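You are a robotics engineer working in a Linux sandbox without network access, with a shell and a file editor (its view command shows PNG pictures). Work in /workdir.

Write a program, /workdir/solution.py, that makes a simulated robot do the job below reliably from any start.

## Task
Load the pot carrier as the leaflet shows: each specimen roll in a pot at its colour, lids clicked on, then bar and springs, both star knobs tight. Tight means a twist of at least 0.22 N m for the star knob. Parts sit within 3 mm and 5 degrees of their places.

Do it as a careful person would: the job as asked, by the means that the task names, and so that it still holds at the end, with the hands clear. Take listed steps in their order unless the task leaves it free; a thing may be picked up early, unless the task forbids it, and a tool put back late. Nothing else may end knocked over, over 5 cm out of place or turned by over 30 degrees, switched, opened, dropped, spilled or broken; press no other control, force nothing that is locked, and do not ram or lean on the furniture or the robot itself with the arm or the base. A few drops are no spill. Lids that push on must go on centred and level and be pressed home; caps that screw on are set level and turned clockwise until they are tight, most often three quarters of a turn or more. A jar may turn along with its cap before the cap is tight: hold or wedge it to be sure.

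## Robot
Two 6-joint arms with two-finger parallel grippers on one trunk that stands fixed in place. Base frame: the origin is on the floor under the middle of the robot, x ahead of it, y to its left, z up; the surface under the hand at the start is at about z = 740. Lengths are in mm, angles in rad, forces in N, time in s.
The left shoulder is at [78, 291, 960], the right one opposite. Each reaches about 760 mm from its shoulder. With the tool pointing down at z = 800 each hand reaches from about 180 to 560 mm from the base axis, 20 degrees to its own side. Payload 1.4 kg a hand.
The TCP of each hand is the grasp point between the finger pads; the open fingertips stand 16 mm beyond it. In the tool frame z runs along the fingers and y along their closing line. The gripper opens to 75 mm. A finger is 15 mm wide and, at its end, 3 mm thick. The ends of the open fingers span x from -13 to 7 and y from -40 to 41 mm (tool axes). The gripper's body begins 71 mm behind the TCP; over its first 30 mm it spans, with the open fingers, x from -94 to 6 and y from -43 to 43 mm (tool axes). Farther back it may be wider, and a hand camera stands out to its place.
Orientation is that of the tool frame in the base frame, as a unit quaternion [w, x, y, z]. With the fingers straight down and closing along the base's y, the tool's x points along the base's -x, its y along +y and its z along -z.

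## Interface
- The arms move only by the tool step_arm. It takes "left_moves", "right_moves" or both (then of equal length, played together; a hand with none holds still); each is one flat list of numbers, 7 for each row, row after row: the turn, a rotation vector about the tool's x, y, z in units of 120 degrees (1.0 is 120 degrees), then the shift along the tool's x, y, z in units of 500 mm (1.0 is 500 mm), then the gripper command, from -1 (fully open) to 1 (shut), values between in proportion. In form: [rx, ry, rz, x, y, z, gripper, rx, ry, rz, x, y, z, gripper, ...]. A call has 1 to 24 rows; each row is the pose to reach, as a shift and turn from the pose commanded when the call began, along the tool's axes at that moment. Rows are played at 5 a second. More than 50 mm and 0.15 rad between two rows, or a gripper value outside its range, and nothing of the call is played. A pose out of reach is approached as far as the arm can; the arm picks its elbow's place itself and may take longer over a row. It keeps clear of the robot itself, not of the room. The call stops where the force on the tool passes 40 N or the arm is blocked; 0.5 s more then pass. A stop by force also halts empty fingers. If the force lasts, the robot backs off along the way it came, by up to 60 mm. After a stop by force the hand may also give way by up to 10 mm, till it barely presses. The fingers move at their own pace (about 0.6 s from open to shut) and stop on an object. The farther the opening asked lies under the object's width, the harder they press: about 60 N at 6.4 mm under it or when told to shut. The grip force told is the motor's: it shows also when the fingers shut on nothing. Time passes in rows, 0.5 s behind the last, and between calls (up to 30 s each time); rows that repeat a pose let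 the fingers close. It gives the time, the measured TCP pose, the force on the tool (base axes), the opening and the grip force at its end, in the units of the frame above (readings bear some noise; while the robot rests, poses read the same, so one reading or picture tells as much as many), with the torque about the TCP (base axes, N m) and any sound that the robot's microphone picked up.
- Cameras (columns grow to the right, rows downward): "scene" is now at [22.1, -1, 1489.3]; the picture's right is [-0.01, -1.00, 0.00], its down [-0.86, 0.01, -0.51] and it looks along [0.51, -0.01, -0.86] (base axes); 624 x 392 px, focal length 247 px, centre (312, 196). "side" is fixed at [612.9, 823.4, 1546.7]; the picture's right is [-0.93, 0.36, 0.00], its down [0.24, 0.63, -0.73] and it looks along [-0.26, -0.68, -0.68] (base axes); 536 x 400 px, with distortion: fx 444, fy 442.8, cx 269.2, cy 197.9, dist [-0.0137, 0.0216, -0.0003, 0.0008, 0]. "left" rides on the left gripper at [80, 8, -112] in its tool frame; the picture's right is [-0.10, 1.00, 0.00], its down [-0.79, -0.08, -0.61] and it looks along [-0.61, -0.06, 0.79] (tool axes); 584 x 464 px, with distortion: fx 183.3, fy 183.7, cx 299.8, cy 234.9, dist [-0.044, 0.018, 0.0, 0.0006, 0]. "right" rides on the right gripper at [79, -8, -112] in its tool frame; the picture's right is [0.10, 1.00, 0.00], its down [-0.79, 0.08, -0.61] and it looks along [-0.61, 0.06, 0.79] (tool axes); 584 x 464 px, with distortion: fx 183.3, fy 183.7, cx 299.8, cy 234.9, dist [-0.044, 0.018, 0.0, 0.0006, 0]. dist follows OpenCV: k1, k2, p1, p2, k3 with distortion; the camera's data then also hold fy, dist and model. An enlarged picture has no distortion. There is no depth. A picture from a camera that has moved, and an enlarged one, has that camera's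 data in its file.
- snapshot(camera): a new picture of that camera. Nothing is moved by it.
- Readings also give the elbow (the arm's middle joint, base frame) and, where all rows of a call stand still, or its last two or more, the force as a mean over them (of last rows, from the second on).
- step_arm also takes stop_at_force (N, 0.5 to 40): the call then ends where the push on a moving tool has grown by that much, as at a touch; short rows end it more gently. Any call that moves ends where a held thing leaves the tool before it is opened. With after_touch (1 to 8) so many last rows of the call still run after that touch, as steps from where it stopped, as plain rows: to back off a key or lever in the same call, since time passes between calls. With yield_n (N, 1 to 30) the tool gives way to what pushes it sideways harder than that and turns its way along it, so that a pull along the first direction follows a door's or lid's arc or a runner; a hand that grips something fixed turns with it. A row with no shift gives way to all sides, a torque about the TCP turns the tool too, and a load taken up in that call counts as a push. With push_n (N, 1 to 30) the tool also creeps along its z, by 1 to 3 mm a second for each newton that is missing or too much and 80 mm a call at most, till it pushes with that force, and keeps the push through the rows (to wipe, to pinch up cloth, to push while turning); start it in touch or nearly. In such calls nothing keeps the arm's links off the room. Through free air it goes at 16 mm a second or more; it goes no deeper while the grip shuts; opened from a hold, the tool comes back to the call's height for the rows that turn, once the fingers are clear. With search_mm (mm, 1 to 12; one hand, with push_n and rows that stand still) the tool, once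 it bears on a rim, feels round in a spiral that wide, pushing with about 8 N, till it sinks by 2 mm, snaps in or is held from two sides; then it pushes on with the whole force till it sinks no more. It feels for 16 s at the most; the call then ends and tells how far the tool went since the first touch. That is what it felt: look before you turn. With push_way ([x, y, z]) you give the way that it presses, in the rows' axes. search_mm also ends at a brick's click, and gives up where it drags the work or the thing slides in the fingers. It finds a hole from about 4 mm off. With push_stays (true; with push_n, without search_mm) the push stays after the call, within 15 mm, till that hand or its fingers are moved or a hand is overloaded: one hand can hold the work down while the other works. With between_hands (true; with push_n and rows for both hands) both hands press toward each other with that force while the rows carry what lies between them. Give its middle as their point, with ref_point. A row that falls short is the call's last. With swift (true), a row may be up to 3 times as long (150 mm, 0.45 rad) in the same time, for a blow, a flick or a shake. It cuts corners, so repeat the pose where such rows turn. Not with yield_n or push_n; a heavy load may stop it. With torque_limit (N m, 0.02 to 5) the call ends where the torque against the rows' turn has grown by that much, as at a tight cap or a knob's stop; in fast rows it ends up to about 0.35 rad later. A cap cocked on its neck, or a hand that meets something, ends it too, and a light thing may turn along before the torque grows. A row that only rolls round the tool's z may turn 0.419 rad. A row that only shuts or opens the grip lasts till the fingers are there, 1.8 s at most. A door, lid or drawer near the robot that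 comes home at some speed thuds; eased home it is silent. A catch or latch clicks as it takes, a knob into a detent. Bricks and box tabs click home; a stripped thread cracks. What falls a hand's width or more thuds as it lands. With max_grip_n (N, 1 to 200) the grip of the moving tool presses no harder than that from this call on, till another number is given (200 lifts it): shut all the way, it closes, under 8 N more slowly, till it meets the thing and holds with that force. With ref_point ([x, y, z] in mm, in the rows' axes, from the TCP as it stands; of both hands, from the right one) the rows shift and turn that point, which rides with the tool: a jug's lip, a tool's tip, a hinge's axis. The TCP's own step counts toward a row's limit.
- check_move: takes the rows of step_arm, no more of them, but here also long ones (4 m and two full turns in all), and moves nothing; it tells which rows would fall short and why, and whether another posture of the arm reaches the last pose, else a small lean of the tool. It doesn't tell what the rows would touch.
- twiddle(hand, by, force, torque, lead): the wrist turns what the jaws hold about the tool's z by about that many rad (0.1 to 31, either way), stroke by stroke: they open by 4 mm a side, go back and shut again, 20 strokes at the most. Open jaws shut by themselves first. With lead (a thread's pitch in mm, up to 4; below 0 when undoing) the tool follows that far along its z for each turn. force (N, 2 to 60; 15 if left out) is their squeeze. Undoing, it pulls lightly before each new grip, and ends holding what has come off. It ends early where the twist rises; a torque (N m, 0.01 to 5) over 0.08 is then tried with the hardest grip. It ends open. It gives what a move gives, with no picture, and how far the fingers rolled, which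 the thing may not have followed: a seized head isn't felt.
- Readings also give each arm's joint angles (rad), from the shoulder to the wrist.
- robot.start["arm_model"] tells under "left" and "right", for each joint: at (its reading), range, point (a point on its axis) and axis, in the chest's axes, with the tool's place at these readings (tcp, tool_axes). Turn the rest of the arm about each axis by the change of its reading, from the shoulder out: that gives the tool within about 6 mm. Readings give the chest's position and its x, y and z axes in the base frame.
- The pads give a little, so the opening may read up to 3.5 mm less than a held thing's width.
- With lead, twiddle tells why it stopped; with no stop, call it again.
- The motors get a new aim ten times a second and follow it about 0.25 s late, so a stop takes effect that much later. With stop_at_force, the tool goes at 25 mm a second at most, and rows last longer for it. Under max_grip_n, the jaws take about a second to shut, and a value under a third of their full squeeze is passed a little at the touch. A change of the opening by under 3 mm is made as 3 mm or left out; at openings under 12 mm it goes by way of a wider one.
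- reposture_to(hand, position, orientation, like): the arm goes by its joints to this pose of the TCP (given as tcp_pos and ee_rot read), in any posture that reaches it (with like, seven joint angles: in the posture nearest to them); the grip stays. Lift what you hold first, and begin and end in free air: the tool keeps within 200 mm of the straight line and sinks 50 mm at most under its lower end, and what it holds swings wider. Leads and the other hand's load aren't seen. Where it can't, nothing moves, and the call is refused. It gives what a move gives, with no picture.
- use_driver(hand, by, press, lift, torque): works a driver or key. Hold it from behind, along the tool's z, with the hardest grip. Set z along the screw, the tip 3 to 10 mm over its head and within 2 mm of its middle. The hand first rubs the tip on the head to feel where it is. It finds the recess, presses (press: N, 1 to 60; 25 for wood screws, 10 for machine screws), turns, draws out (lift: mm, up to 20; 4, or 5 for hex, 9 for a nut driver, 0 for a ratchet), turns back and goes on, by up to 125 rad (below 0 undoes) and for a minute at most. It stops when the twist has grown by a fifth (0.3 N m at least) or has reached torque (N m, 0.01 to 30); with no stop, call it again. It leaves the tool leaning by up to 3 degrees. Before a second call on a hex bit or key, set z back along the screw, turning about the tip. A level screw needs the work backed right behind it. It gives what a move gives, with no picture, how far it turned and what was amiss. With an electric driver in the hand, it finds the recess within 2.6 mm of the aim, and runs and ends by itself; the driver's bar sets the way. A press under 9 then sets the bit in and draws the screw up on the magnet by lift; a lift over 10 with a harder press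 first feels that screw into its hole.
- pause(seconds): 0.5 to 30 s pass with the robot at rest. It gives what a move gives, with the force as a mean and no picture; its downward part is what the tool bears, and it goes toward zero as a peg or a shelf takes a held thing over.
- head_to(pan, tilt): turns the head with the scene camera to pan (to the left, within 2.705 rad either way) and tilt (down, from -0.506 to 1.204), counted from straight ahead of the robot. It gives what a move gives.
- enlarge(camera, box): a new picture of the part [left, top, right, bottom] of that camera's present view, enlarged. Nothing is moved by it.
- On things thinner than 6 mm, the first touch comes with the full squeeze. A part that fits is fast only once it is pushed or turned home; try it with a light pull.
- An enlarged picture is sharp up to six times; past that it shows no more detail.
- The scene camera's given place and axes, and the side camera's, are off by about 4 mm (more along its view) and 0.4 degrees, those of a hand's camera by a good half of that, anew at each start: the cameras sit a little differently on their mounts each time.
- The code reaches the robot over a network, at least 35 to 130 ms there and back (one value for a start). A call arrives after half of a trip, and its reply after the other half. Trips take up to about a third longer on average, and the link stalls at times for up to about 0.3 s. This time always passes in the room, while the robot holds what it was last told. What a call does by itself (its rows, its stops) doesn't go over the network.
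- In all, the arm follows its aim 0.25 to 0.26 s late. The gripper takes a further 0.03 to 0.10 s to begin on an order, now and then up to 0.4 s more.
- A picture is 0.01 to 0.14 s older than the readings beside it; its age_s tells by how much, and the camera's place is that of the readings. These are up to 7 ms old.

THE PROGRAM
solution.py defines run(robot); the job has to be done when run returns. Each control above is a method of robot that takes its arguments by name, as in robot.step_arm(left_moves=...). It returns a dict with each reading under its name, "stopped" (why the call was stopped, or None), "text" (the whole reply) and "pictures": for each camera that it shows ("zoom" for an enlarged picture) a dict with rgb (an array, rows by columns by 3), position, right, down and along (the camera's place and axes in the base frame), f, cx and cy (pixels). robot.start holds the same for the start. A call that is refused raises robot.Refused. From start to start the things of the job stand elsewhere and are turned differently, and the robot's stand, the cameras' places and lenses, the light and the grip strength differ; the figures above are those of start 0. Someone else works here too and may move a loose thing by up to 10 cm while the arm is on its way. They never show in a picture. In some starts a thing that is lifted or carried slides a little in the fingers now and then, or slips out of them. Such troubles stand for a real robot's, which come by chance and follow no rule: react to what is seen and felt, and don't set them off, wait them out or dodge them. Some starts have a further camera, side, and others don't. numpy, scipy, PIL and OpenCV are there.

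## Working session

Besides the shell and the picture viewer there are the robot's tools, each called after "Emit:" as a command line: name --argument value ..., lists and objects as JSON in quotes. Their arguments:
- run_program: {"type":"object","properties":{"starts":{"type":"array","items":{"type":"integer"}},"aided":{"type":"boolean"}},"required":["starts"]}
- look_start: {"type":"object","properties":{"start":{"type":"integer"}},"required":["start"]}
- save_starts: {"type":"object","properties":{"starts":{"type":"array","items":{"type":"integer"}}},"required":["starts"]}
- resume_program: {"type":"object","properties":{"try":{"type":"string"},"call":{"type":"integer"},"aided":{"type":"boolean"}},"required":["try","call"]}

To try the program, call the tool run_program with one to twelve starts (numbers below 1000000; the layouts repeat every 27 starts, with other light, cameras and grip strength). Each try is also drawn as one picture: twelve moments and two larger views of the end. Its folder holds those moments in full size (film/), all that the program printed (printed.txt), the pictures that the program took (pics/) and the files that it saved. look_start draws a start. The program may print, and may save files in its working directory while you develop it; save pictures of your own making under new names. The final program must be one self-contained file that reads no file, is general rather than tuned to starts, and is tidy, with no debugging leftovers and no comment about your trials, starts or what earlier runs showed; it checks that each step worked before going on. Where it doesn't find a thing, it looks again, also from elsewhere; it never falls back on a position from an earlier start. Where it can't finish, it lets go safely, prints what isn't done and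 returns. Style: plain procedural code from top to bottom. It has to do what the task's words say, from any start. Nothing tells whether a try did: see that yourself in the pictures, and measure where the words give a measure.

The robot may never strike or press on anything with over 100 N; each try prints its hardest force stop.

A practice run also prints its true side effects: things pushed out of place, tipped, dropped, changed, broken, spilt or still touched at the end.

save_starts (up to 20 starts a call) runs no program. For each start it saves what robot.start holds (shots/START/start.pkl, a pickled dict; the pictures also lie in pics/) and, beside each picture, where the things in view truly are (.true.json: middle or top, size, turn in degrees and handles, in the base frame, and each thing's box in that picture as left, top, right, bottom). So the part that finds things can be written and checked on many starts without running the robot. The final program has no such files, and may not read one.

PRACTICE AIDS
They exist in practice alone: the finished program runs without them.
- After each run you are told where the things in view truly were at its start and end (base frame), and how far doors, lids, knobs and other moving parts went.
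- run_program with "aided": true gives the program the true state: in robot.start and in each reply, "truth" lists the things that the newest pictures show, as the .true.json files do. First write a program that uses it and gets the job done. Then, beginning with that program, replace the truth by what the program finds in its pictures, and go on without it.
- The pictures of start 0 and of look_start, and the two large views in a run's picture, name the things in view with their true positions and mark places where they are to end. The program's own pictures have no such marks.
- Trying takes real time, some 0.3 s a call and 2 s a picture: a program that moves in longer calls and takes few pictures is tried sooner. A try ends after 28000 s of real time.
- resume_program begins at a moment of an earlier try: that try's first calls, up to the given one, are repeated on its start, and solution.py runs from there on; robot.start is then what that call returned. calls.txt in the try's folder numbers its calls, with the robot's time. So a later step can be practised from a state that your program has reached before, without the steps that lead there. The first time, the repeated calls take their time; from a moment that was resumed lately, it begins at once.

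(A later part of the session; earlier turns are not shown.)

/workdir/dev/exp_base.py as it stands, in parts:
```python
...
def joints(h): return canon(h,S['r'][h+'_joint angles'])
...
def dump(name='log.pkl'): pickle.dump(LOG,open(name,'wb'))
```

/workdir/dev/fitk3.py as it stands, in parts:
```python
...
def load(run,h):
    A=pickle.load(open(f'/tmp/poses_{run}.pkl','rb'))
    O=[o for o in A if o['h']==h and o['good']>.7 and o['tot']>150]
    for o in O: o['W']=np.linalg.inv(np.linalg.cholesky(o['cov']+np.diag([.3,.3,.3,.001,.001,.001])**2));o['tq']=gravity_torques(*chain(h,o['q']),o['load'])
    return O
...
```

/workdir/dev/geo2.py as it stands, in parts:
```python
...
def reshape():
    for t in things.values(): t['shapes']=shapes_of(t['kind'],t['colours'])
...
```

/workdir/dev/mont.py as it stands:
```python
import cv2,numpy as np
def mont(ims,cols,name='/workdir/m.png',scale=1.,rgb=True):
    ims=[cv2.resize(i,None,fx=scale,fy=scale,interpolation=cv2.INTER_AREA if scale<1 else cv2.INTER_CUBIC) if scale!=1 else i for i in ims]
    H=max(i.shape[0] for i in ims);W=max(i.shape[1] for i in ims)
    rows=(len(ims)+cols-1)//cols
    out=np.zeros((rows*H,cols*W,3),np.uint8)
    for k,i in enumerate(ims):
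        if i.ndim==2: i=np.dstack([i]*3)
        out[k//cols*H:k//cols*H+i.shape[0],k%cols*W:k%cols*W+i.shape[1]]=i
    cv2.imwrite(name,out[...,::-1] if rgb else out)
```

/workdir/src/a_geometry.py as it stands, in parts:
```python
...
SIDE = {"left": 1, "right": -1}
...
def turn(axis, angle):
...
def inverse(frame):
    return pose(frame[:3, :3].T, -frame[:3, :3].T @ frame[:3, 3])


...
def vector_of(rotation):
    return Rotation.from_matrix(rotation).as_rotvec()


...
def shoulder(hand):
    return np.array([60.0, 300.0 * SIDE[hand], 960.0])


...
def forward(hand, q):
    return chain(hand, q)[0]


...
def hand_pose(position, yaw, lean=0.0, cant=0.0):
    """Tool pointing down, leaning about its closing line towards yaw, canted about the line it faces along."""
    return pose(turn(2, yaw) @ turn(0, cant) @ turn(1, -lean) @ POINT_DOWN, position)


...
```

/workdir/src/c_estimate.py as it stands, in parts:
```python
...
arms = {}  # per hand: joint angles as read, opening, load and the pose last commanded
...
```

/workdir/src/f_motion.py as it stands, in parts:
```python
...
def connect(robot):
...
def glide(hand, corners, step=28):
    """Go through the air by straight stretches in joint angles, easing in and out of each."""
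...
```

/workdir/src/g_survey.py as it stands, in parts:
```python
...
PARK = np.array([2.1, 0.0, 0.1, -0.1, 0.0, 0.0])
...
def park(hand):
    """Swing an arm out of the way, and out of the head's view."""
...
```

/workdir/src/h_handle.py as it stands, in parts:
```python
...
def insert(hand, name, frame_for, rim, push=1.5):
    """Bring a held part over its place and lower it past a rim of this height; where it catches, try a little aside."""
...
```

```bash
cd /workdir && cat src/h_handle.py src/i_job.py
```

```text
# ----------------------------------------------------------------------------
# Taking a part, setting it down, pressing and turning it
# ----------------------------------------------------------------------------

ASIDE = np.vstack([np.zeros((2, 3)), circle(1.2, 0, count=6)[[0, 3, 1, 4, 2, 5]], circle(2.3, 0, count=8)[[0, 4, 2, 6, 1, 5, 3, 7]]])
SLIDING = np.array([0.3, 0.05, 0.8, 0, 0.015, 0])  # how a part may shift in the fingers
TIGHT = 0.5  # N m as read, which leaves more than the 0.22 asked for after the joints' friction


def look_at(hand, name, *places):
    """Look at a part, and at further places, from a hand; returns whether the part is where it is believed to be."""
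    radius, height = SIZE[things[name]["kind"]]
    ends = [apply(where(name), [0, 0, z]) for z in (0, height)]
    return shows(look(hand, [*ends, *places], 120 if name == "bar" else radius + 16)[name])


def expect(hand, name):
    """Look at a part, and break off if it has got away."""
    found = look_at(hand, name)
    if not found and name in loose():
        lose(name)
    require(found, f"the {name} is not where it was")


def come_over(hand, name, tool_for, opening):
    """Bring the hand above a pose and then to it, looking at the part each time."""
    use(hand)
    arms[hand]["asked"] = opening
    lowest = apply(tool_for(), hand_points(hand, opening))[:, 2].min()
    travel(hand, lifted(hand, tool_for(), max(TABLE + 100 - lowest, 25)))
    if name in loose():
        unsettle(name, 2)
    expect(hand, name)
    watch_bench()
    slide(hand, tool_for(), 12)
    expect(hand, name)


def take_hold(hand, name):
    """Note that a part now rides in a hand: midway between the pads, and square to them."""
    tool, kind = where(hand), things[name]["kind"]
    across = tool[:3, 1]
    along = unit(np.cross(across, where(name)[:3, 2]))
    axes = np.array([along, across, np.cross(along, across)]).T
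    pads = apply(tool, [0, 0, PAD])
    frame = pose(axes, pads + axes @ (axes.T @ (where(name)[:3, 3] - pads) * [1, 0, 1]))
    if not is_raised(name):
        things[name]["home"] = at_rest(kind, frame)
    put(name, hand, inverse(tool) @ frame, [0.6, 0.7 if kind == "knob" else 0.25, 0.6, 0.006, 0.015, 0.008 * (kind == "bar")])
    arms[hand]["load"] = GRIP[kind][3]


def holds(hand, name):
    return abs(arms[hand]["opening"] - 2 * SIZE[things[name]["kind"]][0] + 1.5) < 5


def open_hand(hand, opening):
    """Stop bearing and pushing, then open."""
    arms[hand]["load"] = 0.0
    drive(hand, [arms[hand]["goal"]], free=False)
    set_grip(hand, opening)


def let_go(hand, name, parent, frame, sigmas):
    """Open the hand and draw it back, and note where the part is left."""
    open_hand(hand, GRIP[things[name]["kind"]][1])
    put(name, parent, inverse(where(parent)) @ frame, sigmas)
    slide(hand, where(hand) @ shift(z=-BACK_OFF))


def pick(hand, name, tool_for):
    """Take a part off the bench."""
    kind = things[name]["kind"]
    come_over(hand, name, lambda: tool_for() @ shift(z=-BACK_OFF), GRIP[kind][1])
    settle(hand, tool_for() @ shift(z=-(16 if kind == "bar" else BACK_OFF)), 0.7 if kind == "bar" else 2.0)
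    slide(hand, tool_for(), free=False)
    require(miss(hand, tool_for()) < 7, f"the fingers did not get round the {name}")
    look_at(hand, name)
    if kind != "bar":
        settle(hand, tool_for(), 1.0)
    set_grip(hand, 0, max_grip_n=GRIP[kind][2])
    require(holds(hand, name), f"the fingers missed the {name}")
    take_hold(hand, name)
    slide(hand, shift(z=14) @ where(hand), 4)
    require(holds(hand, name), f"the {name} slipped out of the hand")
    if DEBUG: sabotage(hand, name)


def carrying(hand, name, frame):
    """The tool pose that puts the held part at a pose."""
    return frame @ inverse(where(name)) @ where(hand)


def yaw_prices(hand, name, place, rise):
    """Yaws at which a held round part could be stood at a place, and their prices."""
    offsets = np.radians(np.arange(-108, 109, 6))
    yaws = bearing(hand, place) + offsets
    tools = [carrying(hand, name, pose(turn(2, yaw), place)) for yaw in yaws]
    prices = grip_prices(hand, relief(), tools, GRIP[things[name]["kind"]][1], rise) + 0.25 * offsets**2
    if DEBUG: log('   yaw', round(np.degrees(offsets[prices.argmin()])), round(prices.min(), 2))
    require(np.isfinite(prices.min()), f"the {name} cannot be set down as it is held")
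    return yaws, prices


def look_at_held(hand, name, place):
    """See how a part lies in the fingers, and the place where it is to go."""
    for spread in (0.5, 4, 8):
        if not holds(hand, name):
            return
        loosen(name, spread * SLIDING)
        found = look_at(hand, name, place)
        if DEBUG: log('   in hand', spread, found, value(name)[:3], np.degrees(value(name)[3:]))
        if found:
            break
    if name == "bar":
        for x in POST_X:
            look_from_head([apply(where("carrier"), [0.6 * x, -20, 110])], 110)


def line_up(hand, name, frame_for, height):
    """Hold a part at this height over its place, judged by looking at both."""
    for _ in range(3):
        settle(hand, carrying(hand, name, shift(z=height) @ frame_for()))
        look_at_held(hand, name, apply(frame_for(), [0, 0, height]))
        if miss(hand, carrying(hand, name, shift(z=height) @ frame_for())) < 1.5:
            break


def bring_over(hand, name, frame_for, height):
    """Carry a held part to this height over its place."""
    carry(hand, lifted(hand, carrying(hand, name, shift(z=height) @ frame_for()), 12))
    loosen(name, SLIDING)
    look_at_held(hand, name, apply(frame_for(), [0, 0, height]))
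    require(holds(hand, name), f"the {name} slipped out of the hand")


def insert(hand, name, frame_for, rim, push=1.5):
    """Bring a held part over its place and lower it past a rim of this height; where it catches, try a little aside."""
    over = lambda: where(name)[2, 3] - frame_for()[2, 3]
    bring_over(hand, name, frame_for, rim + 4)
    for number, aside in enumerate(ASIDE):
        if number % 4 == 0 or number == 1:
            line_up(hand, name, frame_for, rim + 4)
        tool = shift(*aside) @ carrying(hand, name, frame_for())
        settle(hand, shift(z=rim + 4) @ tool, 0.6)
        if not holds(hand, name):
            return  # it has slipped out right over its place; a look will tell whether it went in
        slide(hand, shift(z=rim - 7) @ tool, 3, free=False)
        if DEBUG: log('   peck', number, rim, (where(name) - frame_for())[:3, 3])
        if over() < rim - 2.5:
            slide(hand, tool, 4, free=False)
            drive(hand, [arms[hand]["goal"]], free=False, push=push)
            if DEBUG: log('   down', (where(name) - frame_for())[:3, 3])
            if over() < min(4.0, rim / 2) or not holds(hand, name):
                return
        slide(hand, shift(z=rim + 4) @ tool, 4, free=False)
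    raise RuntimeError(f"the {name} does not go in")


def set_down(hand, name, frame):
    """Put a held part down on the bench in a pose."""
    bring_over(hand, name, lambda: frame, 6)
    settle(hand, carrying(hand, name, shift(z=6) @ frame), 1.5)
    slide(hand, carrying(hand, name, shift(z=-1) @ frame), 3, free=False)
    drive(hand, [arms[hand]["goal"]], free=False, push=1)
    let_go(hand, name, None, at_rest(things[name]["kind"], where(name)), np.zeros(6))
    unsettle(name, 2)
    expect(hand, name)


def press_home(hand, snaps):
    """Push down harder and harder; returns whether more than this number of snaps have now been heard."""
    push = 0
    while push < 33 and link["snaps"] == snaps:
        push += 3
        if drive(hand, [arms[hand]["goal"]], free=False, push=push)["stopped"]:
            push = 0
            break
        if DEBUG: log('   push', push, link['reply'][hand + '_wrist_force'], (forward(hand, arms[hand]['q']) - forward(hand, arms[hand]['goal']))[:3, 3])
    for lighter in range(push - 8, -8, -8):
        drive(hand, [arms[hand]["goal"]], free=False, push=max(lighter, 0))
    return link["snaps"] > snaps


def touch(hand, name, tool):
    """Put the shut fingertips on a part, at a pose given for where the part is now believed to be."""
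    offset = tool[:3, 3] - where(name)[:3, 3]
    tool_for = lambda height: pose(tool[:3, :3], where(name)[:3, 3] + offset + height * UP)
    come_over(hand, name, lambda: tool_for(12), 0)
    settle(hand, tool_for(5), 1.2)
    slide(hand, tool_for(-1), 3, free=False)
    drive(hand, [arms[hand]["goal"]], free=False, push=2)


def lift_off(hand):
    """Stop pushing and raise the hand a little."""
    drive(hand, [arms[hand]["goal"]], free=False)
    slide(hand, shift(z=25) @ where(hand))


def drag(name, hand, tool, way):
    """Draw a lid over the bench with the fingertips."""
    touch(hand, name, tool)
    slide(hand, shift(*way) @ where(hand), 5, free=False, push=3)
    lift_off(hand)
    put(name, None, shift(*0.9 * way) @ where(name), ON_TABLE * 8)
    expect(hand, name)


def turn_clockwise(hand, tool_at, yaw, last):
    """Turn a gripped knob from one yaw to another, in short steps once it resists; returns whether it is tight."""
    step, twists = 0.12, [0, 0]
    while yaw > last and min(twists[-2:]) < TIGHT:
        yaws = np.linspace(yaw, max(yaw - step, last), int(np.ceil(step / 0.125)) + 1)[1:]
        reply = follow(hand, [tool_at(stage) for stage in yaws], free=False, push=1.5)
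        require(not reply["stopped"], "the hand was stopped while turning a knob")
        yaw, twists = yaws[-1], [*twists, reply[hand + "_moment"][2]]
        step = 0.3 if twists[-1] < 0.17 else 0.07 if twists[-1] < TIGHT else 0.01
    if DEBUG: log('   twists', np.array(twists[2:]), arms[hand]['opening'], exerted(hand))
    return min(twists[-2:]) >= TIGHT
# ----------------------------------------------------------------------------
# The job, step by step as on the leaflet; x tells the place along the carrier
# ----------------------------------------------------------------------------

ROLL_RELEASE = 38.0  # height of a roll over the pot's foot when the fingers are near the rim
MOST_TURNS = 12
TRIES_PER_STEP = 8

loaded = {}  # the part at each (kind, x)
fastened = set()  # the places of lids that have clicked and of knobs that are tight


def easiest(names):
    """Of several like parts, the one that is easiest to take; one that has fallen over comes last."""
    return min(names, key=lambda name: cheapest(grips_at(relief(name), things[name]["kind"], where(name), 12))
               + len(failed_grips.get(name, [])) + 50 * (tilt_of(name) > 18))


def fetch(names, goal, rise):
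    """Take one of these round parts in a way that suits its goal, moving it first if need be; returns hand and part."""
    name = easiest(names)
    kind = things[name]["kind"]
    for _ in range(6):
        price, hand, grip, stop = plan_carry(name, goal, rise)
        if DEBUG: log('fetch', name, middle_of(name), round(tilt_of(name)), round(price, 2), hand, grip and np.degrees([wrap(grip[0] - bearing(hand, where(name)[:3, 3])), grip[1]]).round(), stop is not None and (stop[:3, 3], stop[:3, 2]))
        dragging = kind == "lid" and price > 5 and tilt_of(name) < 18 and not is_raised(name) and plan_drag(name, price)
        if dragging:
            drag(name, *dragging)
            continue
        require(np.isfinite(price), f"the {name} is out of reach")
        failed_grips.setdefault(name, []).append((hand, grip[1]))
        pick(hand, name, lambda: grip_pose(kind, where(name), *grip))
        failed_grips[name].pop()
        if stop is None:
            return hand, name
        set_down(hand, name, stop)
    raise RuntimeError(f"the {name} cannot be brought to its place")


def seat(parent, point, yaw):
    """An upright pose at a point of another part."""
    return pose(turn(2, yaw), apply(where(parent), point))


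def confirm(hand, name, place):
    """Count a part as loaded once a camera shows it in its place; one that sits askew there is loose again."""
    found = look_at(hand, name)
    if not found:
        park(hand)
        found = shows(look_from_head([middle_of(name)], 190 if name == "bar" else 80)[1][name])
    if DEBUG: log('placed', name, found, value(name)[:3], np.degrees(value(name)[3:]), link['reply']['time_s'])
    if not found:
        put(name, None, shift(z=6) @ where(name), [4, 4, 8, 0.1, 0.1, 0.03])
    require(found, f"the {name} is not in its place")
    loaded[place] = name


def put_in(names, parent, point, rim, push=1.5):
    """Fetch a round part and lower it past a rim to a point of another; returns the hand, the part and its yaw."""
    hand, name = fetch(names, apply(where(parent), point), rim + 4)
    yaws, prices = yaw_prices(hand, name, apply(where(parent), point), rim + 4)
    insert(hand, name, lambda: seat(parent, point, yaws[prices.argmin()]), rim, push)
    return hand, name, yaws[prices.argmin()]


def load_pot(x):
    point = [x, 0, PLATE_TOP]
    hand, name, yaw = put_in(loose("pot"), "carrier", point, RING_TOP - PLATE_TOP)
    let_go(hand, name, "carrier", seat("carrier", point, yaw), ON_TABLE * 0.6)
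    confirm(hand, name, ("pot", x))


def load_roll(x):
    """Lower the roll of the label's colour into a pot until the fingers are at its rim, let it settle, and look into the pot."""
    pot, colour = loaded["pot", x], things["carrier"]["colours"][RING_X.index(x)]
    hand, name, yaw = put_in([colour + " roll"], pot, [0, 0, ROLL_RELEASE], SIZE["pot"][1] - ROLL_RELEASE, push=0)
    let_go(hand, name, pot, seat(pot, [0, 0, ROLL_SEAT], yaw), ON_TABLE * 2)
    things[name]["shapes"] = []
    park(hand)
    view = look_from_head([apply(where(pot), [0, 0, 70])], 110)[0]
    mouth = apply(where(pot), np.vstack([circle(radius, SIZE["pot"][1]) for radius in (3, 7, 11)]))
    strength, seen = colour_at(view, to_pixels(view, apply(inverse(camera_frame(view)[0]), mouth)))
    if DEBUG: log('placed', name, seen, round(float(strength), 2), link['reply']['time_s'])
    if seen != colour or strength < 0.03:
        lose(name)
    require(name in things, f"the {name} is not in its pot")
    loaded["roll", x] = name


def load_lid(x):
    pot, point = loaded["pot", x], [0, 0, LID_SEAT + 2]
    snaps = link["snaps"]
    hand, name, yaw = put_in(loose("lid"), pot, point, SIZE["pot"][1] - point[2])
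    clicked = holds(hand, name) and press_home(hand, snaps)
    let_go(hand, name, pot, seat(pot, [0, 0, LID_SEAT], yaw), [0.5, 0.5, 2, 0.02, 0.02, 0])
    things[pot]["shapes"] = things[pot]["shapes"][-1:]
    if clicked:
        loaded["lid", x] = name
        fastened.add(("lid", x))
    else:
        confirm(hand, name, ("lid", x))
    if DEBUG: clicked and log('placed', name, 'clicked', link['reply']['time_s'])


def press_lid(x):
    """Press a lid that lies on its pot with the shut fingertips, in the posture that spares the wrist most."""
    name = loaded["lid", x]
    options = touch_options(relief(name), apply(where(name), [0, 0, SIZE["lid"][1]]))
    require(options, f"the {name} is out of reach")
    _, hand, tool = min(options, key=lambda option: option[0] + 20 * np.abs(levers(option[1], joints_for(*option[1:]))[3:5, 2]).max())
    snaps = link["snaps"]
    touch(hand, name, tool)
    if press_home(hand, snaps):
        fastened.add(("lid", x))
    lift_off(hand)
    require(("lid", x) in fastened, f"the {name} does not click")


def load_bar(x):
    hand, flip, lean, cant = plan_bar()
    pick(hand, "bar", lambda: bar_grip(flip, lean))
    insert(hand, "bar", lambda: over_posts(BAR_SEAT, cant, flip), POST_TOP - BAR_SEAT)
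    let_go(hand, "bar", "carrier", over_posts(BAR_SEAT, 0, 0), [0.6, 0.6, 1, 0.01, 0.003, 0.003])
    confirm(hand, "bar", ("bar", x))


def load_spring(x):
    point = [x, 0, SPRING_SEAT]
    hand, name, yaw = put_in(loose("spring"), "carrier", point, POST_TOP - SPRING_SEAT)
    let_go(hand, name, "carrier", seat("carrier", point, yaw), [1, 1, 1, 0, 0, 0])
    confirm(hand, name, ("spring", x))


def load_knob(x):
    """Set a knob on its post and start it on the thread."""
    point, rim = [x, 0, THREAD_START], POST_TOP - THREAD_START
    hand, name = fetch(loose("knob"), apply(where("carrier"), point), rim + 4)
    yaws, prices = yaw_prices(hand, name, apply(where("carrier"), point), rim + 4)
    last, first = yaws[easy_run(prices, prices.min() + 1.2)[0]], yaws[easy_run(prices, prices.min() + 0.3)[1]]
    insert(hand, name, lambda: seat("carrier", point, first), rim)
    if holds(hand, name):
        turn_clockwise(hand, lambda yaw: carrying(hand, name, seat("carrier", point, yaw)), first, last)
    let_go(hand, name, "carrier", seat("carrier", point, 0), [0.4, 0.4, 2, 0, 0, 0])
    confirm(hand, name, ("knob", x))


def tighten_knob(x):
    """Turn a knob down stroke by stroke, until it resists and has come down on its spring."""
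    name = loaded["knob", x]
    hand, lean, last, first = plan_strokes(name)
    tool_at = lambda yaw: pinch(where(name)[:3, 3] + GRIP["knob"][0] * UP, yaw, lean)
    come_over(hand, name, lambda: tool_at(first) @ shift(z=-BACK_OFF), GRIP["knob"][1])
    tight = False
    for _ in range(int(MOST_TURNS * 2 * np.pi / max(first - last, 0.5))):
        settle(hand, tool_at(first), 1.0)
        set_grip(hand, 0, max_grip_n=GRIP["knob"][2])
        require(holds(hand, name), f"the fingers missed the {name}")
        tight = turn_clockwise(hand, tool_at, first, last)
        if DEBUG: tight and overtighten(hand, tool_at, last, x)
        open_hand(hand, GRIP["knob"][1])
        if tight:
            break
        follow(hand, [tool_at(yaw) for yaw in np.linspace(last, first, int((first - last) / 0.12) + 2)])
        loosen(name, [0.1, 0.1, 0.6, 0, 0, 0])
        look_at(hand, name)
        if DEBUG: log('   knob height', round(where(name)[2, 3] - TABLE, 2))
    slide(hand, where(hand) @ shift(z=-BACK_OFF))
    loosen(name, [0.1, 0.1, 0.6, 0, 0, 0])
    look_at(hand, name)
    if DEBUG: log('tightened', name, tight, round(where(name)[2, 3] - TABLE, 2), link['reply']['time_s'])
    require(tight and where(name)[2, 3] - TABLE < KNOB_SEAT + 2.5, f"the {name} does not come down tight")
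    fastened.add(("knob", x))


def steps_left():
    """What remains to be done, in order: the function for each step, its place and what it is about."""
    steps = []
    for kind, places, load, fasten in (("pot", RING_X[::-1], load_pot, None), ("roll", RING_X, load_roll, None),
                                       ("lid", RING_X, load_lid, press_lid), ("bar", [0], load_bar, None),
                                       ("spring", POST_X, load_spring, None), ("knob", POST_X, load_knob, tighten_knob)):
        for number, x in enumerate(places, 1):
            if (kind, x) not in loaded:
                steps.append((load, x, f"{kind} {number} of {len(places)} is not loaded"))
            if fasten and (kind, x) not in fastened:
                steps.append((fasten, x, f"{kind} {number} of {len(places)} is not fastened"))
    return steps


def free_hands():
    """Put back what a hand still carries, note what it has lost, and let go of anything else."""
    for hand in SIDE:
        for name in [name for name in PARTS if name in things and things[name]["parent"] == hand]:
            if holds(hand, name):
                lift_off(hand)
                set_down(hand, name, things[name]["home"])
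            else:
                arms[hand]["load"] = 0.0
                lose(name)
        if arms[hand]["asked"] == 0 and arms[hand]["opening"] > 5:
            open_hand(hand, min(arms[hand]["opening"] + 14, WIDEST))
            slide(hand, where(hand) @ shift(z=-BACK_OFF))


def report():
    """Look at the carrier a last time, and say what is not done."""
    undone = [step[2] for step in steps_left()]
    if not undone:
        support = look_from_head([apply(where("carrier"), [0, 0, 80])], 200)[1]
        undone = [f"the {name} does not show in its place" for name in loaded.values() if not shows(support[name])]
    if DEBUG: undone = undone[:2]
    print("Not done: " + "; ".join(undone) if undone else "The carrier is loaded.")


def run(robot):
    for memory in (room, failed_grips, last_seen, loaded, fastened):
        memory.clear()
    connect(robot)
    if DEBUG: resume(robot)
    mishaps, unsure = [], True
    while steps_left() and mishaps.count(steps_left()[0]) < TRIES_PER_STEP:
        step, x, _ = steps_left()[0]
        try:
            if unsure:
                free_hands()
                survey()
                unsure = False
            step(x)
            if DEBUG: checkpoint(step.__name__ + str(int(x)))
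            if DEBUG: STOP_AFTER == step.__name__ + str(int(x)) and mishaps.extend([steps_left()[0]] * 99)
        except (RuntimeError, robot.Refused) as trouble:
            print("Mishap:", trouble)
            if DEBUG: log('MISHAP', trouble, link['reply']['time_s'], COUNT)
            mishaps.append(steps_left()[0])
            unsure = True
    try:
        free_hands()
        for hand in SIDE:
            park(hand)
    except (RuntimeError, robot.Refused) as trouble:
        print("Could not clear the hands:", trouble)
    report()
```

```bash
cd /workdir && cat dev/debug.py build.py dev/lib.py dev/runstat.py dev/plantest.py dev/lint.py; cat dev/fv.py dev/rv.py
```

```text
import sys, zlib, pickle, time, copy, traceback
np.set_printoptions(precision=2, suppress=True, linewidth=200)
DEBUG = True
LOGF = open('log.txt', 'w', buffering=1)
JOINTF = open('joints.txt', 'w', buffering=1)
COUNT = {'call': 0, 'pic': 0}
def log(*a): print(*a, file=LOGF)
def trace(hand, n, options, reply):
    COUNT['call'] += 1
    a = arms[hand]; qa = solve_joints(hand, a['aim'])
    if qa is not None: print(COUNT['call'] + COUNT['pic'], reply['time_s'], SIDE[hand], n, a['load'], *np.round(np.degrees(np.r_[qa, a['read'], a['goal'], a['sag']]), 3), *np.round(a['way'], 2), sys._getframe(3).f_code.co_name, sys._getframe(min(5, len(traceback.extract_stack()) - 1)).f_code.co_name, file=JOINTF)
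    extra = [l for l in reply['text'].split('\n') if not l.startswith(('time_s', 'left_', 'right_', 'chest', 'head', 'left joints', 'right joints', 'stops so far', 'stopped in'))]
    if extra or options or reply['stopped']:
        log('   call', COUNT['call'] + COUNT['pic'], 't', reply['time_s'], hand, n, options, 'F', reply[hand + '_wrist_force'], 'M', reply[hand + '_moment'], 'w', reply[hand + '_gripper_width'], reply[hand + '_gripper_force'], reply['stopped'], extra)
def record(view):
    COUNT['pic'] += 1
    view['number'] = COUNT['pic']
    state = dict(belief=belief, arms=arms, things={n: {k: v for k, v in t.items()} for n, t in things.items()}, cams=HAND_CAMERA,
                 view={k: v for k, v in view.items() if k not in ('rgb', 'channels')}, jpg=cv2.imencode('.png', np.clip(view['rgb'] * 128, 0, 255).astype(np.uint8))[1])
    state['belief'] = {**belief, 'cov': belief['cov'].astype(np.float32)}
    if KEEP: pickle.dump(state, open('v%03d.pkl' % COUNT['pic'], 'wb'))
def show(view, text=''):
    im = np.clip(view['rgb'] * 150, 0, 255).astype(np.uint8)
    for l in view.get('lines', []):
        for p, g in zip(l['pixels'], l['good']): cv2.circle(im, tuple(int(x) for x in p * 8), 7, (0, 255, 0) if g else (255, 0, 255), -1, cv2.LINE_AA, 3)
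    cv2.putText(im, f"{view['number']} {text}", (4, 16), 0, .55, (255, 255, 0), 2)
    cv2.imwrite('f%03d.jpg' % view['number'], im[..., ::-1], [cv2.IMWRITE_JPEG_QUALITY, 88])
KEEP = True
VERBOSE = False
def checkpoint(tag):
    pickle.dump(dict(loaded=loaded, fastened=fastened, belief=belief, arms=arms, things=things, cams=HAND_CAMERA, room={'z': zlib.compress(pickle.dumps(room), 1)}, snaps=link['snaps'], failed=failed_grips, count=COUNT, reply={k: v for k, v in link['reply'].items() if k != 'pictures'}), open(f'cp_{tag}.pkl', 'wb'))
def restore(robot, path):
    S = pickle.load(open(path, 'rb'))
    belief.update(S['belief']); arms.update(S['arms']); things.update(S['things']); HAND_CAMERA.update(S['cams']); room.update(pickle.loads(zlib.decompress(S['room']['z']))); loaded.update(S['loaded']); fastened.update(S['fastened'])
    link.update(robot=robot, reply=S['reply'], snaps=S['snaps'])
def exerted(hand):
    """Force and torque that the pads exert, told from how far the joints are held off their aims."""
    arm = arms[hand]
    aim = solve_joints(hand, arm["aim"])
    torques = STIFFNESS * ((arm["q"] if aim is None else aim) - arm["q"] - arm["sag"] - LAG * arm["way"])
    weights = 1 / (STIFFNESS * LAG)
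    return np.linalg.lstsq(np.vstack([levers(hand, arm["q"]) * weights[:, None], np.diag([0.1, 0.1, 0.1, 8, 8, 0.5])]),
                           np.r_[torques * weights, np.zeros(6)])[0]

def overtighten(hand, tool_at, last, x):
    if not OVERTIGHTEN or x < 0: return
    T = where(hand); yaw = np.arctan2(-T[0, 1], T[1, 1]) - 0.05
    for k in range(30):
        yaw -= 0.05
        reply = follow(hand, [tool_at(yaw)], free=False, push=1.5)
        log('   over', k, reply[hand + '_moment'], exerted(hand), reply['stopped'])
        if reply['stopped'] or reply[hand + '_moment'][2] > 1.0: break
OVERTIGHTEN = False

STOP_AFTER = None
def sabotage(hand, name): pass
def resume(robot): pass
def show_clutter(heights):
    im = cv2.applyColorMap(np.nan_to_num(heights).astype(np.uint8), cv2.COLORMAP_JET); im[heights == 0] = 255; im[np.isnan(heights)] = 150
    for n in things:
        for so in things[n]['solids']: cv2.polylines(im, [cv2.convexHull(((apply(where(n), corners_of(so))[:, :2] - BENCH[0, 0]) / CELL)[:, ::-1].astype(np.int32))], True, (0, 0, 0))
    cv2.imwrite('c%03d.png' % COUNT['pic'], im[::-1, ::-1])
#!/usr/bin/env python3
"""build.py final | debug [extra.py ...]"""
import glob, sys, re
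parts = [open(f).read().strip('\n') for f in sorted(glob.glob('/workdir/src/[a-z]_*.py'))]
if sys.argv[1] == 'final':
    text = '\n\n\n'.join(parts) + '\n'
    text = ''.join(l for l in text.splitlines(True) if not l.strip().startswith('if DEBUG:'))
    assert 'DEBUG' not in text
else:
    text = '\n\n\n'.join(parts + [open('/workdir/dev/debug.py').read()] + [open(f).read() for f in sys.argv[2:]]) + '\n'
compile(text, 'solution.py', 'exec')
open('/workdir/solution.py', 'w').write(text)
print(len(text.splitlines()), 'lines')
import glob,pickle,sys,time,os
sys.path.insert(0,'/workdir/dev')
for _f in sorted(glob.glob('/workdir/src/[a-z]_*.py')): exec(compile(open(_f).read(),_f,'exec'))
from mont import mont
np.set_printoptions(precision=2,suppress=True,linewidth=170)
def readpose(r,h):
    w,x,y,z=r[h+'_ee_rot'];return pose(Rotation.from_quat([x,y,z,w]).as_matrix(),r[h+'_tcp_pos'])
def set_arms(r):
    for h in SIDE:
        q=solve_joints(h,readpose(r,h));a=arms.setdefault(h,{'load':0.,'q':q+1})
        if np.abs(q-a['q']).max()>.004: set_slot((h,'play'),PLAY);a['dir']=np.sign(q-a['q']);a['q']=q
        a['opening']=r[h+'_gripper_width']
def draw(view,scale=1,mask=False):
    im=np.clip(view['rgb']*150,0,255).astype(np.uint8)
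    if mask and 'mask' in view: im[...,2]=np.where(view['mask']>0,im[...,2]//2+100,im[...,2])
    im=cv2.resize(im,None,fx=scale,fy=scale,interpolation=cv2.INTER_CUBIC)
    for l in view.get('lines',[]):
        for p,g in zip(l['pixels'],l['good']): cv2.circle(im,tuple(int(x) for x in ((p+.5)*scale-.5)*8),8,(0,255,0) if g else (255,0,255),-1,cv2.LINE_AA,3)
    return im
def kind_of(n):
    n=n.split()[-1]
    return n
def add_truth(th,sig=2.):
    for k,t in enumerate(th):
        kind=kind_of(t['name']);col=(t['name'].split()[0],) if kind=='roll' else ()
        s=ON_TABLE*sig
        if kind=='bar': s[5]=.02
        add_thing(f'{kind}{k}',kind,pose(turn(2,np.radians(t['yaw'])),[*t['centre'][:2],TABLE]),s,col)
def hand_cams(A):
    for h in SIDE:
        ls=[l for l in A if l['cam']==h and not l['zoom']]
        HAND_CAMERA[h]=inverse(readpose(ls[0]['read'],h))@make_view(h,ls[0]['pic'])['pose'] if ls else pose(rotation_of([-.533,-.483,1.415]),[79,-8,-112])

def set_pic(l):
    set_arms(l['read'])
    v=make_view(l['cam'],l['pic'])
    if l['cam'] in SIDE: arms[l['cam']]['q']=solve_joints(l['cam'],v['pose']@inverse(HAND_CAMERA[l['cam']]))
    return v
DEBUG=False

def log(*a): print(*a)
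ORDER=[('carrier','carrier',()),('bar','bar',())]+[(f'pot{k}','pot',()) for k in range(4)]+[(f'lid{k}','lid',()) for k in range(4)]+[(c,'roll',(c,)) for c in COLOURS]+[(f'spring{k}','spring',()) for k in range(2)]+[(f'knob{k}','knob',()) for k in range(2)]
VERBOSE=False
def replay(run,n):
    d=sorted(glob.glob(f'/workdir/runs/{run}*'))[0]
    S=pickle.load(open(f'{d}/v{n:03d}.pkl','rb'))
    belief.clear();belief.update(S['belief']);belief['cov']=belief['cov'].astype(float)
    arms.clear();arms.update(S['arms']);things.clear();things.update(S['things']);HAND_CAMERA.update(S['cams'])
    v=S['view'];v['rgb']=cv2.imdecode(S['jpg'],1).astype(np.float32)/128;v['channels']={};v['number']=n
    return v
import sys,glob,re,collections,numpy as np
for d in sorted(glob.glob(f'/workdir/runs/{sys.argv[1]}*')):
    try: L=open(d+'/log.txt').read().split('\n')
    except OSError: continue
    st=[(int(l.split()[1]),float(l.split()[2])) for l in L if l.startswith('   settle')]
    pk=[];n=0
    for l in L:
        if l.startswith('   peck'): n+=1
        if l.startswith('placed'): pk.append(l.split()[1][0]+str(n) if 'roll' not in l else 'r'+str(n));n=0
    if st: print(d[-8:],'settle n',len(st),'att %.1f'%np.mean([s[0] for s in st]),'fail',sum(s[0]==6 for s in st),'>1.5:',sum(s[1]>1.5 and s[0]==6 for s in st),' '.join(pk),'mish',sum(l.startswith('MISHAP') for l in L),[l.split()[2] for l in L if l.startswith('checkpoint')][-1:])
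from lib import *
from lay2 import truth
import json,lib
C=json.load(open('/workdir/dev/carriers.json'))
C.setdefault('11',C['5'])
def setup(s):
    for h in SIDE: arms[h]={'load':0.,'q':np.array([2.1*SIDE[h],0,.1,-.1,0,0]),'opening':75.}
    start_belief()
    x,y,a=C[str(s)];F=on_bench([x,y],a)
    add_thing('carrier','carrier',F,COLOURS)
    for k,t in enumerate(truth(s)):
        kind=kind_of(t['name']);add_thing('bar' if kind=='bar' else f'{kind}{k}',kind,on_bench(t['centre'],np.radians(t['yaw'])),(t['name'].split()[0],) if kind=='roll' else ())
    L=apply(inverse(F),np.dstack([BENCH,np.zeros(BENCH.shape[:2])]))
    note_clutter((((np.abs(L[...,0])<190)&(L[...,1]>150)&(L[...,1]<260))*250.))
    return F
def fake_pick(h,n,grip):
    kind=things[n]['kind'];T=grip_pose(kind,where(n),*grip);arms[h]['q']=motor_angles(h,joints_for(h,T));arms[h]['opening']=2*SIZE[kind][0]
    take_hold(h,n);arms[h]['q']=motor_angles(h,joints_for(h,shift(z=14)@T))
def fake_carry(h,n,frame,height):
    q=lifted(h,carrying(h,n,shift(z=height)@frame),12);w=q is not None and plan_low_way(h,tool_pose(h,q))
    rel=inverse(where(h))@where(n);arms[h]['load']=0;put(n,None,frame,np.zeros(6))
    if not w: return 'NOWAY'
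    z=np.array([(t@rel)[2,3]-TABLE for t in w]);return f'{np.median(z):.0f}/{len(w)}'
if __name__=='__main__':
  for s in eval(sys.argv[1]):
    F=setup(s);t=time.time();out=[]
    for kind,z,rise in(('pot',12,22),('roll',50,46),('lid',85,11),('spring',113,35),('knob',139,9)):
        if kind=='spring' and 'bar' in things: put('bar',None,F@shift(z=99),np.zeros(6))
        xs=RING_X[::-1] if kind=='pot' else RING_X if kind in('roll','lid') else POST_X
        left=loose(kind)
        for x in xs:
            if not left: break
            if kind=='roll':
                n=[n for n in left if things[n]['colours'][0]==COLOURS[RING_X.index(x)]]
                if not n: continue
                n=n[0]
            else: n=easiest(left)
            left.remove(n);goal=apply(F,[x,0,z]);txt=kind[0]+':'
            for leg in range(3):
                p,h,grip,stop=plan_carry(n,goal,rise)
                txt+=f"{p:.1f}{h and h[0].upper()}{grip and round(np.degrees(grip[1]))}"
                if h is None: break
                fake_pick(h,n,grip)
                if stop is None:
                    y,pr=yaw_prices(h,n,goal,rise);txt+='('+fake_carry(h,n,pose(turn(2,y[pr.argmin()]),goal),rise)+')';break
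                txt+='('+fake_carry(h,n,stop,6)+')>'
            out.append(txt)
            put(n,None,pose(position=goal if kind!='roll' else apply(F,[x,0,14])),np.zeros(6))
    print(s,round(time.time()-t),' '.join(out),flush=True)
import ast,builtins,sys,dis,types
src=open(sys.argv[1] if len(sys.argv)>1 else '/workdir/solution.py').read()
code=compile(src,'s','exec');defined=set();used=set()
def walk(c,top):
    for i in dis.get_instructions(c):
        if i.opname in('STORE_NAME','STORE_GLOBAL'): defined.add(i.argval)
        if i.opname in('LOAD_NAME','LOAD_GLOBAL'): used.add(i.argval)
    for k in c.co_consts:
        if isinstance(k,types.CodeType): walk(k,False)
walk(code,True)
print('undefined',used-defined-set(dir(builtins)));print('unused',defined-used)
names=[n.name for n in ast.parse(src).body if isinstance(n,ast.FunctionDef)]
print('twice',{n for n in names if names.count(n)>1})
for f in ast.parse(src).body:
    if isinstance(f,ast.FunctionDef):
        loc={n.id for n in ast.walk(f) if isinstance(n,ast.Name) and isinstance(n.ctx,ast.Store)}|{a.arg for a in f.args.args}
        called={n.func.id for n in ast.walk(f) if isinstance(n,ast.Call) and isinstance(n.func,ast.Name)}
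        if loc&set(names)&called: print('shadow',f.name,loc&set(names)&called)
# fv.py "016_start103:148,149 016_start111:19" cols scale
import sys,glob,cv2
sys.path.insert(0,'/workdir/dev')
from mont import mont
ims=[]
for spec in sys.argv[1].split():
    r,ns=spec.split(':')
    d=sorted(glob.glob(f'/workdir/runs/*{r}'))[-1]
    ims+=[cv2.imread(f'{d}/f{n:03d}.jpg') for n in eval(ns+',' if not ns.startswith('r') else ns)]
mont([i for i in ims if i is not None],int(sys.argv[2]) if len(sys.argv)>2 else 3,rgb=False,scale=float(sys.argv[3]) if len(sys.argv)>3 else .75)
# rv.py "016_start103:148,149" cols scale : raw recorded views
from lib import *
ims=[]
for spec in sys.argv[1].split():
    r,ns=spec.split(':');d=os.path.basename(sorted(glob.glob(f'/workdir/runs/*{r}'))[-1])
    for n in eval(ns+',' if not ns.startswith('r') else ns):
        v=replay(d,n);im=draw({k:v[k] for k in('rgb',)});cv2.putText(im,str(n),(4,16),0,.55,(255,255,0),2);ims.append(im)
mont(ims,int(sys.argv[2]),scale=float(sys.argv[3]))
```

```bash
cd /workdir && grep -h "reach\|can't\|at its end" runs/017_start104/log.txt | cut -c1-420 | head -12; echo; grep -h "reach\|can't\|at its end" runs/016*/log.txt | cut -c1-420 | head -8; ls runs | tail -20; cat dev/exp6.py | head -30
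```

```text
   call 64 t 124.5 left 24 {} F [0.4, 0.0, 0.4] M [0.03, -0.02, 0.04] w 75.0 0.0 None ["left hand out of reach, approached as far as the arm can: row 23 (row 23: the arm would meet the robot's body; short by 4.0 mm and 0.0 rad)"]
   call 65 t 125.4 left 5 {} F [0.6, 0.9, 0.8] M [-0.01, -0.03, 0.02] w 75.0 0.0 None ["left hand out of reach, approached as far as the arm can: row 1 (row 1: the arm would meet the robot's body; short by 5.0 mm and 0.0 rad)"]
   call 80 t 159.3 left 24 {} F [0.0, 0.1, 0.0] M [0.0, 0.0, -0.01] w 75.0 0.0 None ['left hand out of reach, approached as far as the arm can: row 19 (row 19: joint 4 at its end (1 is at the shoulder); short by 6.0 mm and 0.017 rad)']
   call 83 t 162.7 left 14 {} F [1.3, -0.6, -1.5] M [0.02, 0.02, -0.02] w 75.0 0.0 None ["left hand out of reach, approached as far as the arm can: row 1 (row 1: the arm can't take that pose from this posture; short by 20.0 mm and 0.035 rad)"]
   call 86 t 166.8 left 15 {} F [0.5, 0.3, 0.7] M [0.03, 0.0, 0.0] w 75.0 0.1 None ["left hand out of reach, approached as far as the arm can: row 5 (row 5: the arm can't take that pose from this posture; short by 17.0 mm and 0.035 rad)"]
   call 89 t 171.1 left 24 {} F [-0.5, 0.3, 1.1] M [-0.02, -0.04, 0.02] w 75.0 0.1 None ["left hand out of reach, approached as far as the arm can: row 5 (row 5: the arm can't take that pose from this posture; short by 20.0 mm and 0.035 rad)"]
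   call 161 t 287.2 left 24 {} F [1.3, 0.2, 0.0] M [-0.03, -0.03, -0.04] w 75.0 0.0 None ['left hand out of reach, approached as far as the arm can: row 20 (row 20: joint 4 at its end (1 is at the shoulder); short by 7.0 mm and 0.052 rad)']
   call 165 t 290.0 left 21 {} F [-2.4, -2.5, -1.6] M [0.04, -0.01, 0.03] w 75.0 0.2 None ['left hand out of reach, approached as far as the arm can: row 2 (row 2: joint 4 at its end (1 is at the shoulder); short by 7.0 mm and 0.052 rad)']
   call 168 t 298.7 left 24 {} F [-0.2, -0.9, -0.4] M [0.02, 0.0, 0.01] w 60.0 0.1 None ['left hand out of reach, approached as far as the arm can: row 1 (row 1: joint 4 at its end (1 is at the shoulder); short by 2.0 mm and 0.07 rad)']
   call 187 t 355.4 left 21 {} F [-0.2, 0.9, 0.4] M [-0.04, -0.03, -0.01] w 60.0 0.0 None ['left hand out of reach, approached as far as the arm can: row 11 (row 11: joint 4 at its end (1 is at the shoulder); short by 4.0 mm and 0.017 rad)']
   call 201 t 368.6 left 12 {} F [-1.2, -0.7, 0.3] M [0.01, 0.02, 0.01] w 60.0 0.0 None ["left hand out of reach, approached as far as the arm can: row 1 (row 1: the arm can't take that pose from this posture; short by 13.0 mm and 0.017 rad)"]
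   call 204 t 370.1 left 24 {} F [0.3, 0.2, -0.3] M [-0.03, -0.01, -0.01] w 60.0 0.1 None ["left hand out of reach, approached as far as the arm can: row 1 (row 1: the arm can't take that pose from this posture; short by 41.0 mm and 0.052 rad)"]

011_start4
012_start15
013_start15
014_start3
015_start15
016_start100
016_start101
016_start102
016_start103
016_start104
016_start105
016_start106
016_start107
016_start108
016_start109
016_start110
016_start111
017_start104
017_start111
017_start34
def run(robot):
    connect(robot); survey(); h = 'right'; use(h)
    lids = sorted(loose('lid'), key=lambda n: np.linalg.norm((where(n)[:3, 3] - shoulder(h))[:2]))
    def touch(name, off):
        P = lambda: where(name)[:3, 3] + 16 * UP + off
        price, _, T = min(touch_options(relief(name), P(), [h]), key=lambda o: o[0] + 2 * abs(levers(h, solve_joints(h, o[2]))[3, 2]))
        D = T[:3, 3] - P(); tool = lambda: pose(T[:3, :3], P() + D)
        log('touch', name, price, np.degrees(solve_joints(h, T)), levers(h, solve_joints(h, T))[:, 2])
        come_over(h, name, lambda: shift(z=8) @ tool(), 0); settle(h, shift(z=5) @ tool(), 1.5)
        slide(h, tool(), 3, free=False, push=1); return tool()
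    name = lids[3]; inward = np.r_[unit((shoulder(h) - where(name)[:3, 3])[:2]), 0]
    T = touch(name, 12 * inward); p0 = where(name)[:3, 3]
    for k in range(1, 5):
        r = slide(h, shift(*(20 * k * inward)) @ T, 5, free=False, push=3)
        log('drag', k, (where(h) - T)[:3, 3], r[h + '_wrist_force'])
    slide(h, shift(z=40) @ shift(*(90 * inward)) @ T); put(name, None, on_bench(p0 + 80 * inward), ON_TABLE * 10); look(h, [middle_of(name)], 90)
    for name in lids[1:3]:
        T = touch(name, 0)
        for push in range(3, 37, 3):
            r = drive(h, [arms[h]['goal']], free=False, push=push)
            a = arms[h]['aim']; m = forward(h, arms[h]['q'])
            log('push', push, r[h + '_wrist_force'], 'dq', np.degrees(solve_joints(h, a) - arms[h]['q']), 'dp', round(np.linalg.norm((a - m)[:3, 3])), 'rot', round(np.degrees(np.linalg.norm(vector_of(a[:3, :3].T @ m[:3, :3])))), (where(h) - T)[:3, 3])
            if r['stopped']: break
        else:
            for push in range(30, 0, -6): drive(h, [arms[h]['goal']], free=False, push=push)
        slide(h, shift(z=30) @ T)
    park(h)
```

```bash
cd /workdir && ls shots/0 shots/23 start0/pics; python3 - <<'E'
import pickle
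S=pickle.load(open('/workdir/shots/23/start.pkl','rb'))
print([k for k in S]); print(S['text'][:1500]); 
import json
print(json.dumps(S['arm_model']['left'])[:1500])
E
```

```text
shots/0:
pics
start.pkl

shots/23:
pics
start.pkl

start0/pics:
000_left.json
000_left.png
000_right.json
000_right.png
000_scene.json
000_scene.png
000_side.json
000_side.png
['stopped', 'text', 'time_s', 'left_tcp_pos', 'left_ee_rot', 'left_wrist_force', 'left_moment', 'left_gripper_width', 'left_gripper_force', 'left_joint angles', 'left_elbow', 'right_tcp_pos', 'right_ee_rot', 'right_wrist_force', 'right_moment', 'right_gripper_width', 'right_gripper_force', 'right_joint angles', 'right_elbow', 'chest position', 'chest axes', 'head pan, tilt', 'pictures', 'arm_model']
time_s: 0.0
left_tcp_pos: [255.7, 301.3, 1021.9]
left_ee_rot: [-0.002, -0.001, 1.0, 0.003]
left_wrist_force: [-0.5, 0.5, -0.3]
left_moment: [0.02, 0.01, 0.02]
left_gripper_width: 74.9
left_gripper_force: 0.0
left_joint angles: [-0.002, -0.108, 0.0, 1.761, 1.492, 1.576, 0.0]
left_elbow: [51.0, 300.0, 1221.9]
right_tcp_pos: [394.5, -301.5, 883.2]
right_ee_rot: [-0.009, 0.0, 1.0, -0.002]
right_wrist_force: [-0.1, -0.7, -0.1]
right_moment: [0.03, -0.01, 0.0]
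right_gripper_width: 74.9
right_gripper_force: 0.0
right_joint angles: [-0.002, 0.476, 0.0, 1.625, 1.059, 1.574, -0.003]
right_elbow: [201.0, -300.1, 1195.2]
chest position: [-0.2, -0.3, 960.0]
chest axes: [[1.0, 0.0, 0.0], [0.0, 1.0, 0.0], [0.0, 0.0, 1.0]]
head pan, tilt: [0.745, 0.843]
{"at": [-0.00175, -0.10873, 0.0, 1.76156, 1.49208, 1.57621, -0.00035], "range": [[-2.58309, 3.01942], [-1.53589, 2.05949], [0.0, 0.0], [0.03491, 3.05433], [-1.53589, 1.53589], [0.03491, 3.10669], [-2.05949, 2.05949]], "point": [[60.0, 300.0, -40.9], [80.0, 300.0, 0.0], [80.0, 300.0, 0.0], [51.3, 300.0, 262.4], [300.4, 300.4, 302.2], [339.7, 300.5, 228.1], [300.1, 300.6, 192.9]], "axis": [[0.0, 0.0, -1.0], [-0.0017, 1.0, 0.0], [0.0, 0.0, 0.0], [-0.0017, 1.0, 0.0], [-0.0017, 1.0, 0.0], [1.0, 0.0017, -0.0032], [0.0033, -0.0054, 1.0]], "slides": [false, false, false, false, false, false, false], "tcp": [255.7, 301.2, 62.0], "tool_axes": [[-1.0, -0.0014, 0.0033], [-0.0014, 1.0, 0.0054], [-0.0033, 0.0054, -1.0]]}
```

```bash
cd /workdir && python3 - <<'E'
import numpy as np
np.set_printoptions(precision=1,suppress=True,linewidth=200)
import sys; sys.path.insert(0,'dev')
from lib import *
np.set_printoptions(precision=1,suppress=True,linewidth=200)
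for l in open('runs/017_start104/joints.txt'):
    w=l.split()
    if 58<=int(w[0])<=86 and w[2]=='1':
        a=np.array(w[5:29],float).reshape(4,6)
        A,R=forward('left',np.radians(a[0])),forward('left',np.radians(a[1]))
        E=R@inverse(A)
        print(w[0],w[3],a[0],'d',a[1]-a[0],'sag',a[3],R[:3,3].round(),(R-A)[:3,3],np.degrees(vector_of(E[:3,:3])))
E
```

```text
58 23 [ 81.8 -17.2  42.  -39.   -0.1   0.5] d [ 0.2  0.1 -0.1  0.2 -0.  -0.2] sag [ 0.1  0.1  0.3 -0.2 -0.   0. ] [ 89. 503. 920.] [-1.  -0.2  0.1] [-0.2  0.1 -0. ]
61 24 [ 65.7  25.6  -4.5 -35.   -0.2  -0.5] d [ 0.  -0.2  0.2  0.1  0.1  0.1] sag [-0.   0.2 -0.  -0.1 -0.1  0.1] [224. 662. 922.] [-0.7 -0.9  0.5] [-0.   0.1  0.1]
64 24 [ 39.3 -28.6  47.5 -32.3  -0.6  -0.6] d [ 1.1  2.2 -2.3 -0.  -0.   0.2] sag [ 0.1 -0.   0.1 -0.2 -0.   0. ] [188. 407. 931.] [5.6 8.3 5.2] [ 0.  -0.1  1.2]
65 5 [ 38.  -31.3  50.  -32.1  -0.6  -0.6] d [ 2.4  4.9 -4.8 -0.1 -0.   0.2] sag [ 0.1 -0.   0.1 -0.2 -0.   0. ] [188. 407. 931.] [11.7 17.6 10.8] [ 0.  -0.1  2.6]
68 22 [ 40.6  16.8   7.5 -38.1  -0.2  -0.8] d [ 2.2  3.7 -7.4  4.1 -0.2  0. ] sag [-1.3 -2.4  2.5 -0.1  0.1 -0. ] [337. 555. 934.] [ 3.6 21.3 10.5] [-0.4  0.2  2.2]
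71 24 [ -2.2 -12.2  40.6 -43.1  -1.5  -1. ] d [ 5.3  3.2 -4.9  2.1 -0.9 -2.9] sag [-2.1 -3.5  4.9 -2.5  0.   0. ] [301. 309. 921.] [14.7 21.6 10. ] [-0.1  0.3  2.3]
74 23 [ 14.6  28.   -7.  -34.8  -0.1   1.5] d [ 3.2  3.8 -8.2  4.3 -0.2 -1.1] sag [-4.1 -3.1  4.7 -2.1  0.7  2.1] [466. 429. 928.] [10.2 27.3 10.8] [ 0.1 -0.1  2.1]
77 17 [-20.6  21.8   3.1 -39.1  -1.5   0.5] d [ 4.8  2.3 -5.3  3.4 -0.8 -2.3] sag [-3.6 -3.8  7.1 -3.8  0.3  1.3] [436. 188. 921.] [19.9 27.1  8.6] [-0.   0.4  2.3]
80 24 [ -2.1  56.1 -53.9 -15.9  -0.4   1.6] d [  2.    8.4 -19.6  11.   -0.6  -1.5] sag [-4.1 -2.5  5.6 -3.4  0.7  2.1] [566. 296. 927.] [ 5.9 16.9 13.3] [-0.2 -0.2  0.4]
83 14 [-27.8  57.  -58.8 -14.8  -1.5   0.9] d [ 27.3   7.2 -14.7   9.4   0.5  -0.8] sag [-2.9 -4.9  8.1 -5.8  0.5  1.6] [568. 292. 930.] [ 58.6 235.    1.4] [ 1.1  1.7 26.6]
86 15 [-14.6  50.1 -45.5 -22.4  -1.8   0.4] d [ 33.2  12.5 -28.2  16.2   1.6  -0.3] sag [-5.3 -6.3 10.5 -8.2 -0.1  1.1] [546. 463. 946.] [  0.5 294.8  18.2] [ 1.6  0.5 33.4]
```

```bash
cd /workdir
cat > dev/exp7.py <<'E'
def run(robot):
    connect(robot)
    for h in SIDE: park(h)
    out = []
    h = 'left'
    # bring the arm to a neutral pose
    glide(h, [np.r_[0.3, PARK[1:]]])
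    rng = np.random.default_rng(1)
    for k in range(420):
        b = rng.uniform(-1.5, 1.7); z = rng.choice([rng.uniform(750, 850), rng.uniform(750, 1120)]); yaw = rng.choice([0, rng.uniform(-1.9, 1.9), rng.uniform(-1.9, 1.9)]); lean = rng.choice([0, rng.uniform(-0.8, 0.7)])
        tools = [hand_pose([*(shoulder(h) + turn(2, b) @ [r, 0, 0])[:2], z], b + yaw, lean) for r in np.linspace(340, 100, 21)]
        pre = [hand_pose([*(shoulder(h) + turn(2, b) @ [360, 0, 0])[:2], 950], b, 0), hand_pose([*(shoulder(h) + turn(2, b) @ [360, 0, 0])[:2], z], b + yaw, lean)]
        pre = [hand_pose([*(shoulder(h) + turn(2, (b + .3) / 2) @ [360, 0, 0])[:2], 950], (b + .3) / 2, 0)] + pre
        steps = [inverse(arms[h]['aim']) @ t for t in pre + tools]
        rows = [[*vector_of(s[:3, :3]) / np.radians(120), *s[:3, 3] / 500, -1] for s in steps]
        try: text = robot.check_move(left_moves=np.ravel(rows).tolist())['text']
        except robot.Refused as e: text = 'REFUSED ' + str(e)
        out.append((b, z, yaw, lean, text))
        if k < 3: print(b, z, yaw, lean, text[:700])
    pickle.dump(out, open('probe.pkl', 'wb'))
E
./build.py debug dev/exp7.py
```

```text
2252 lines
```

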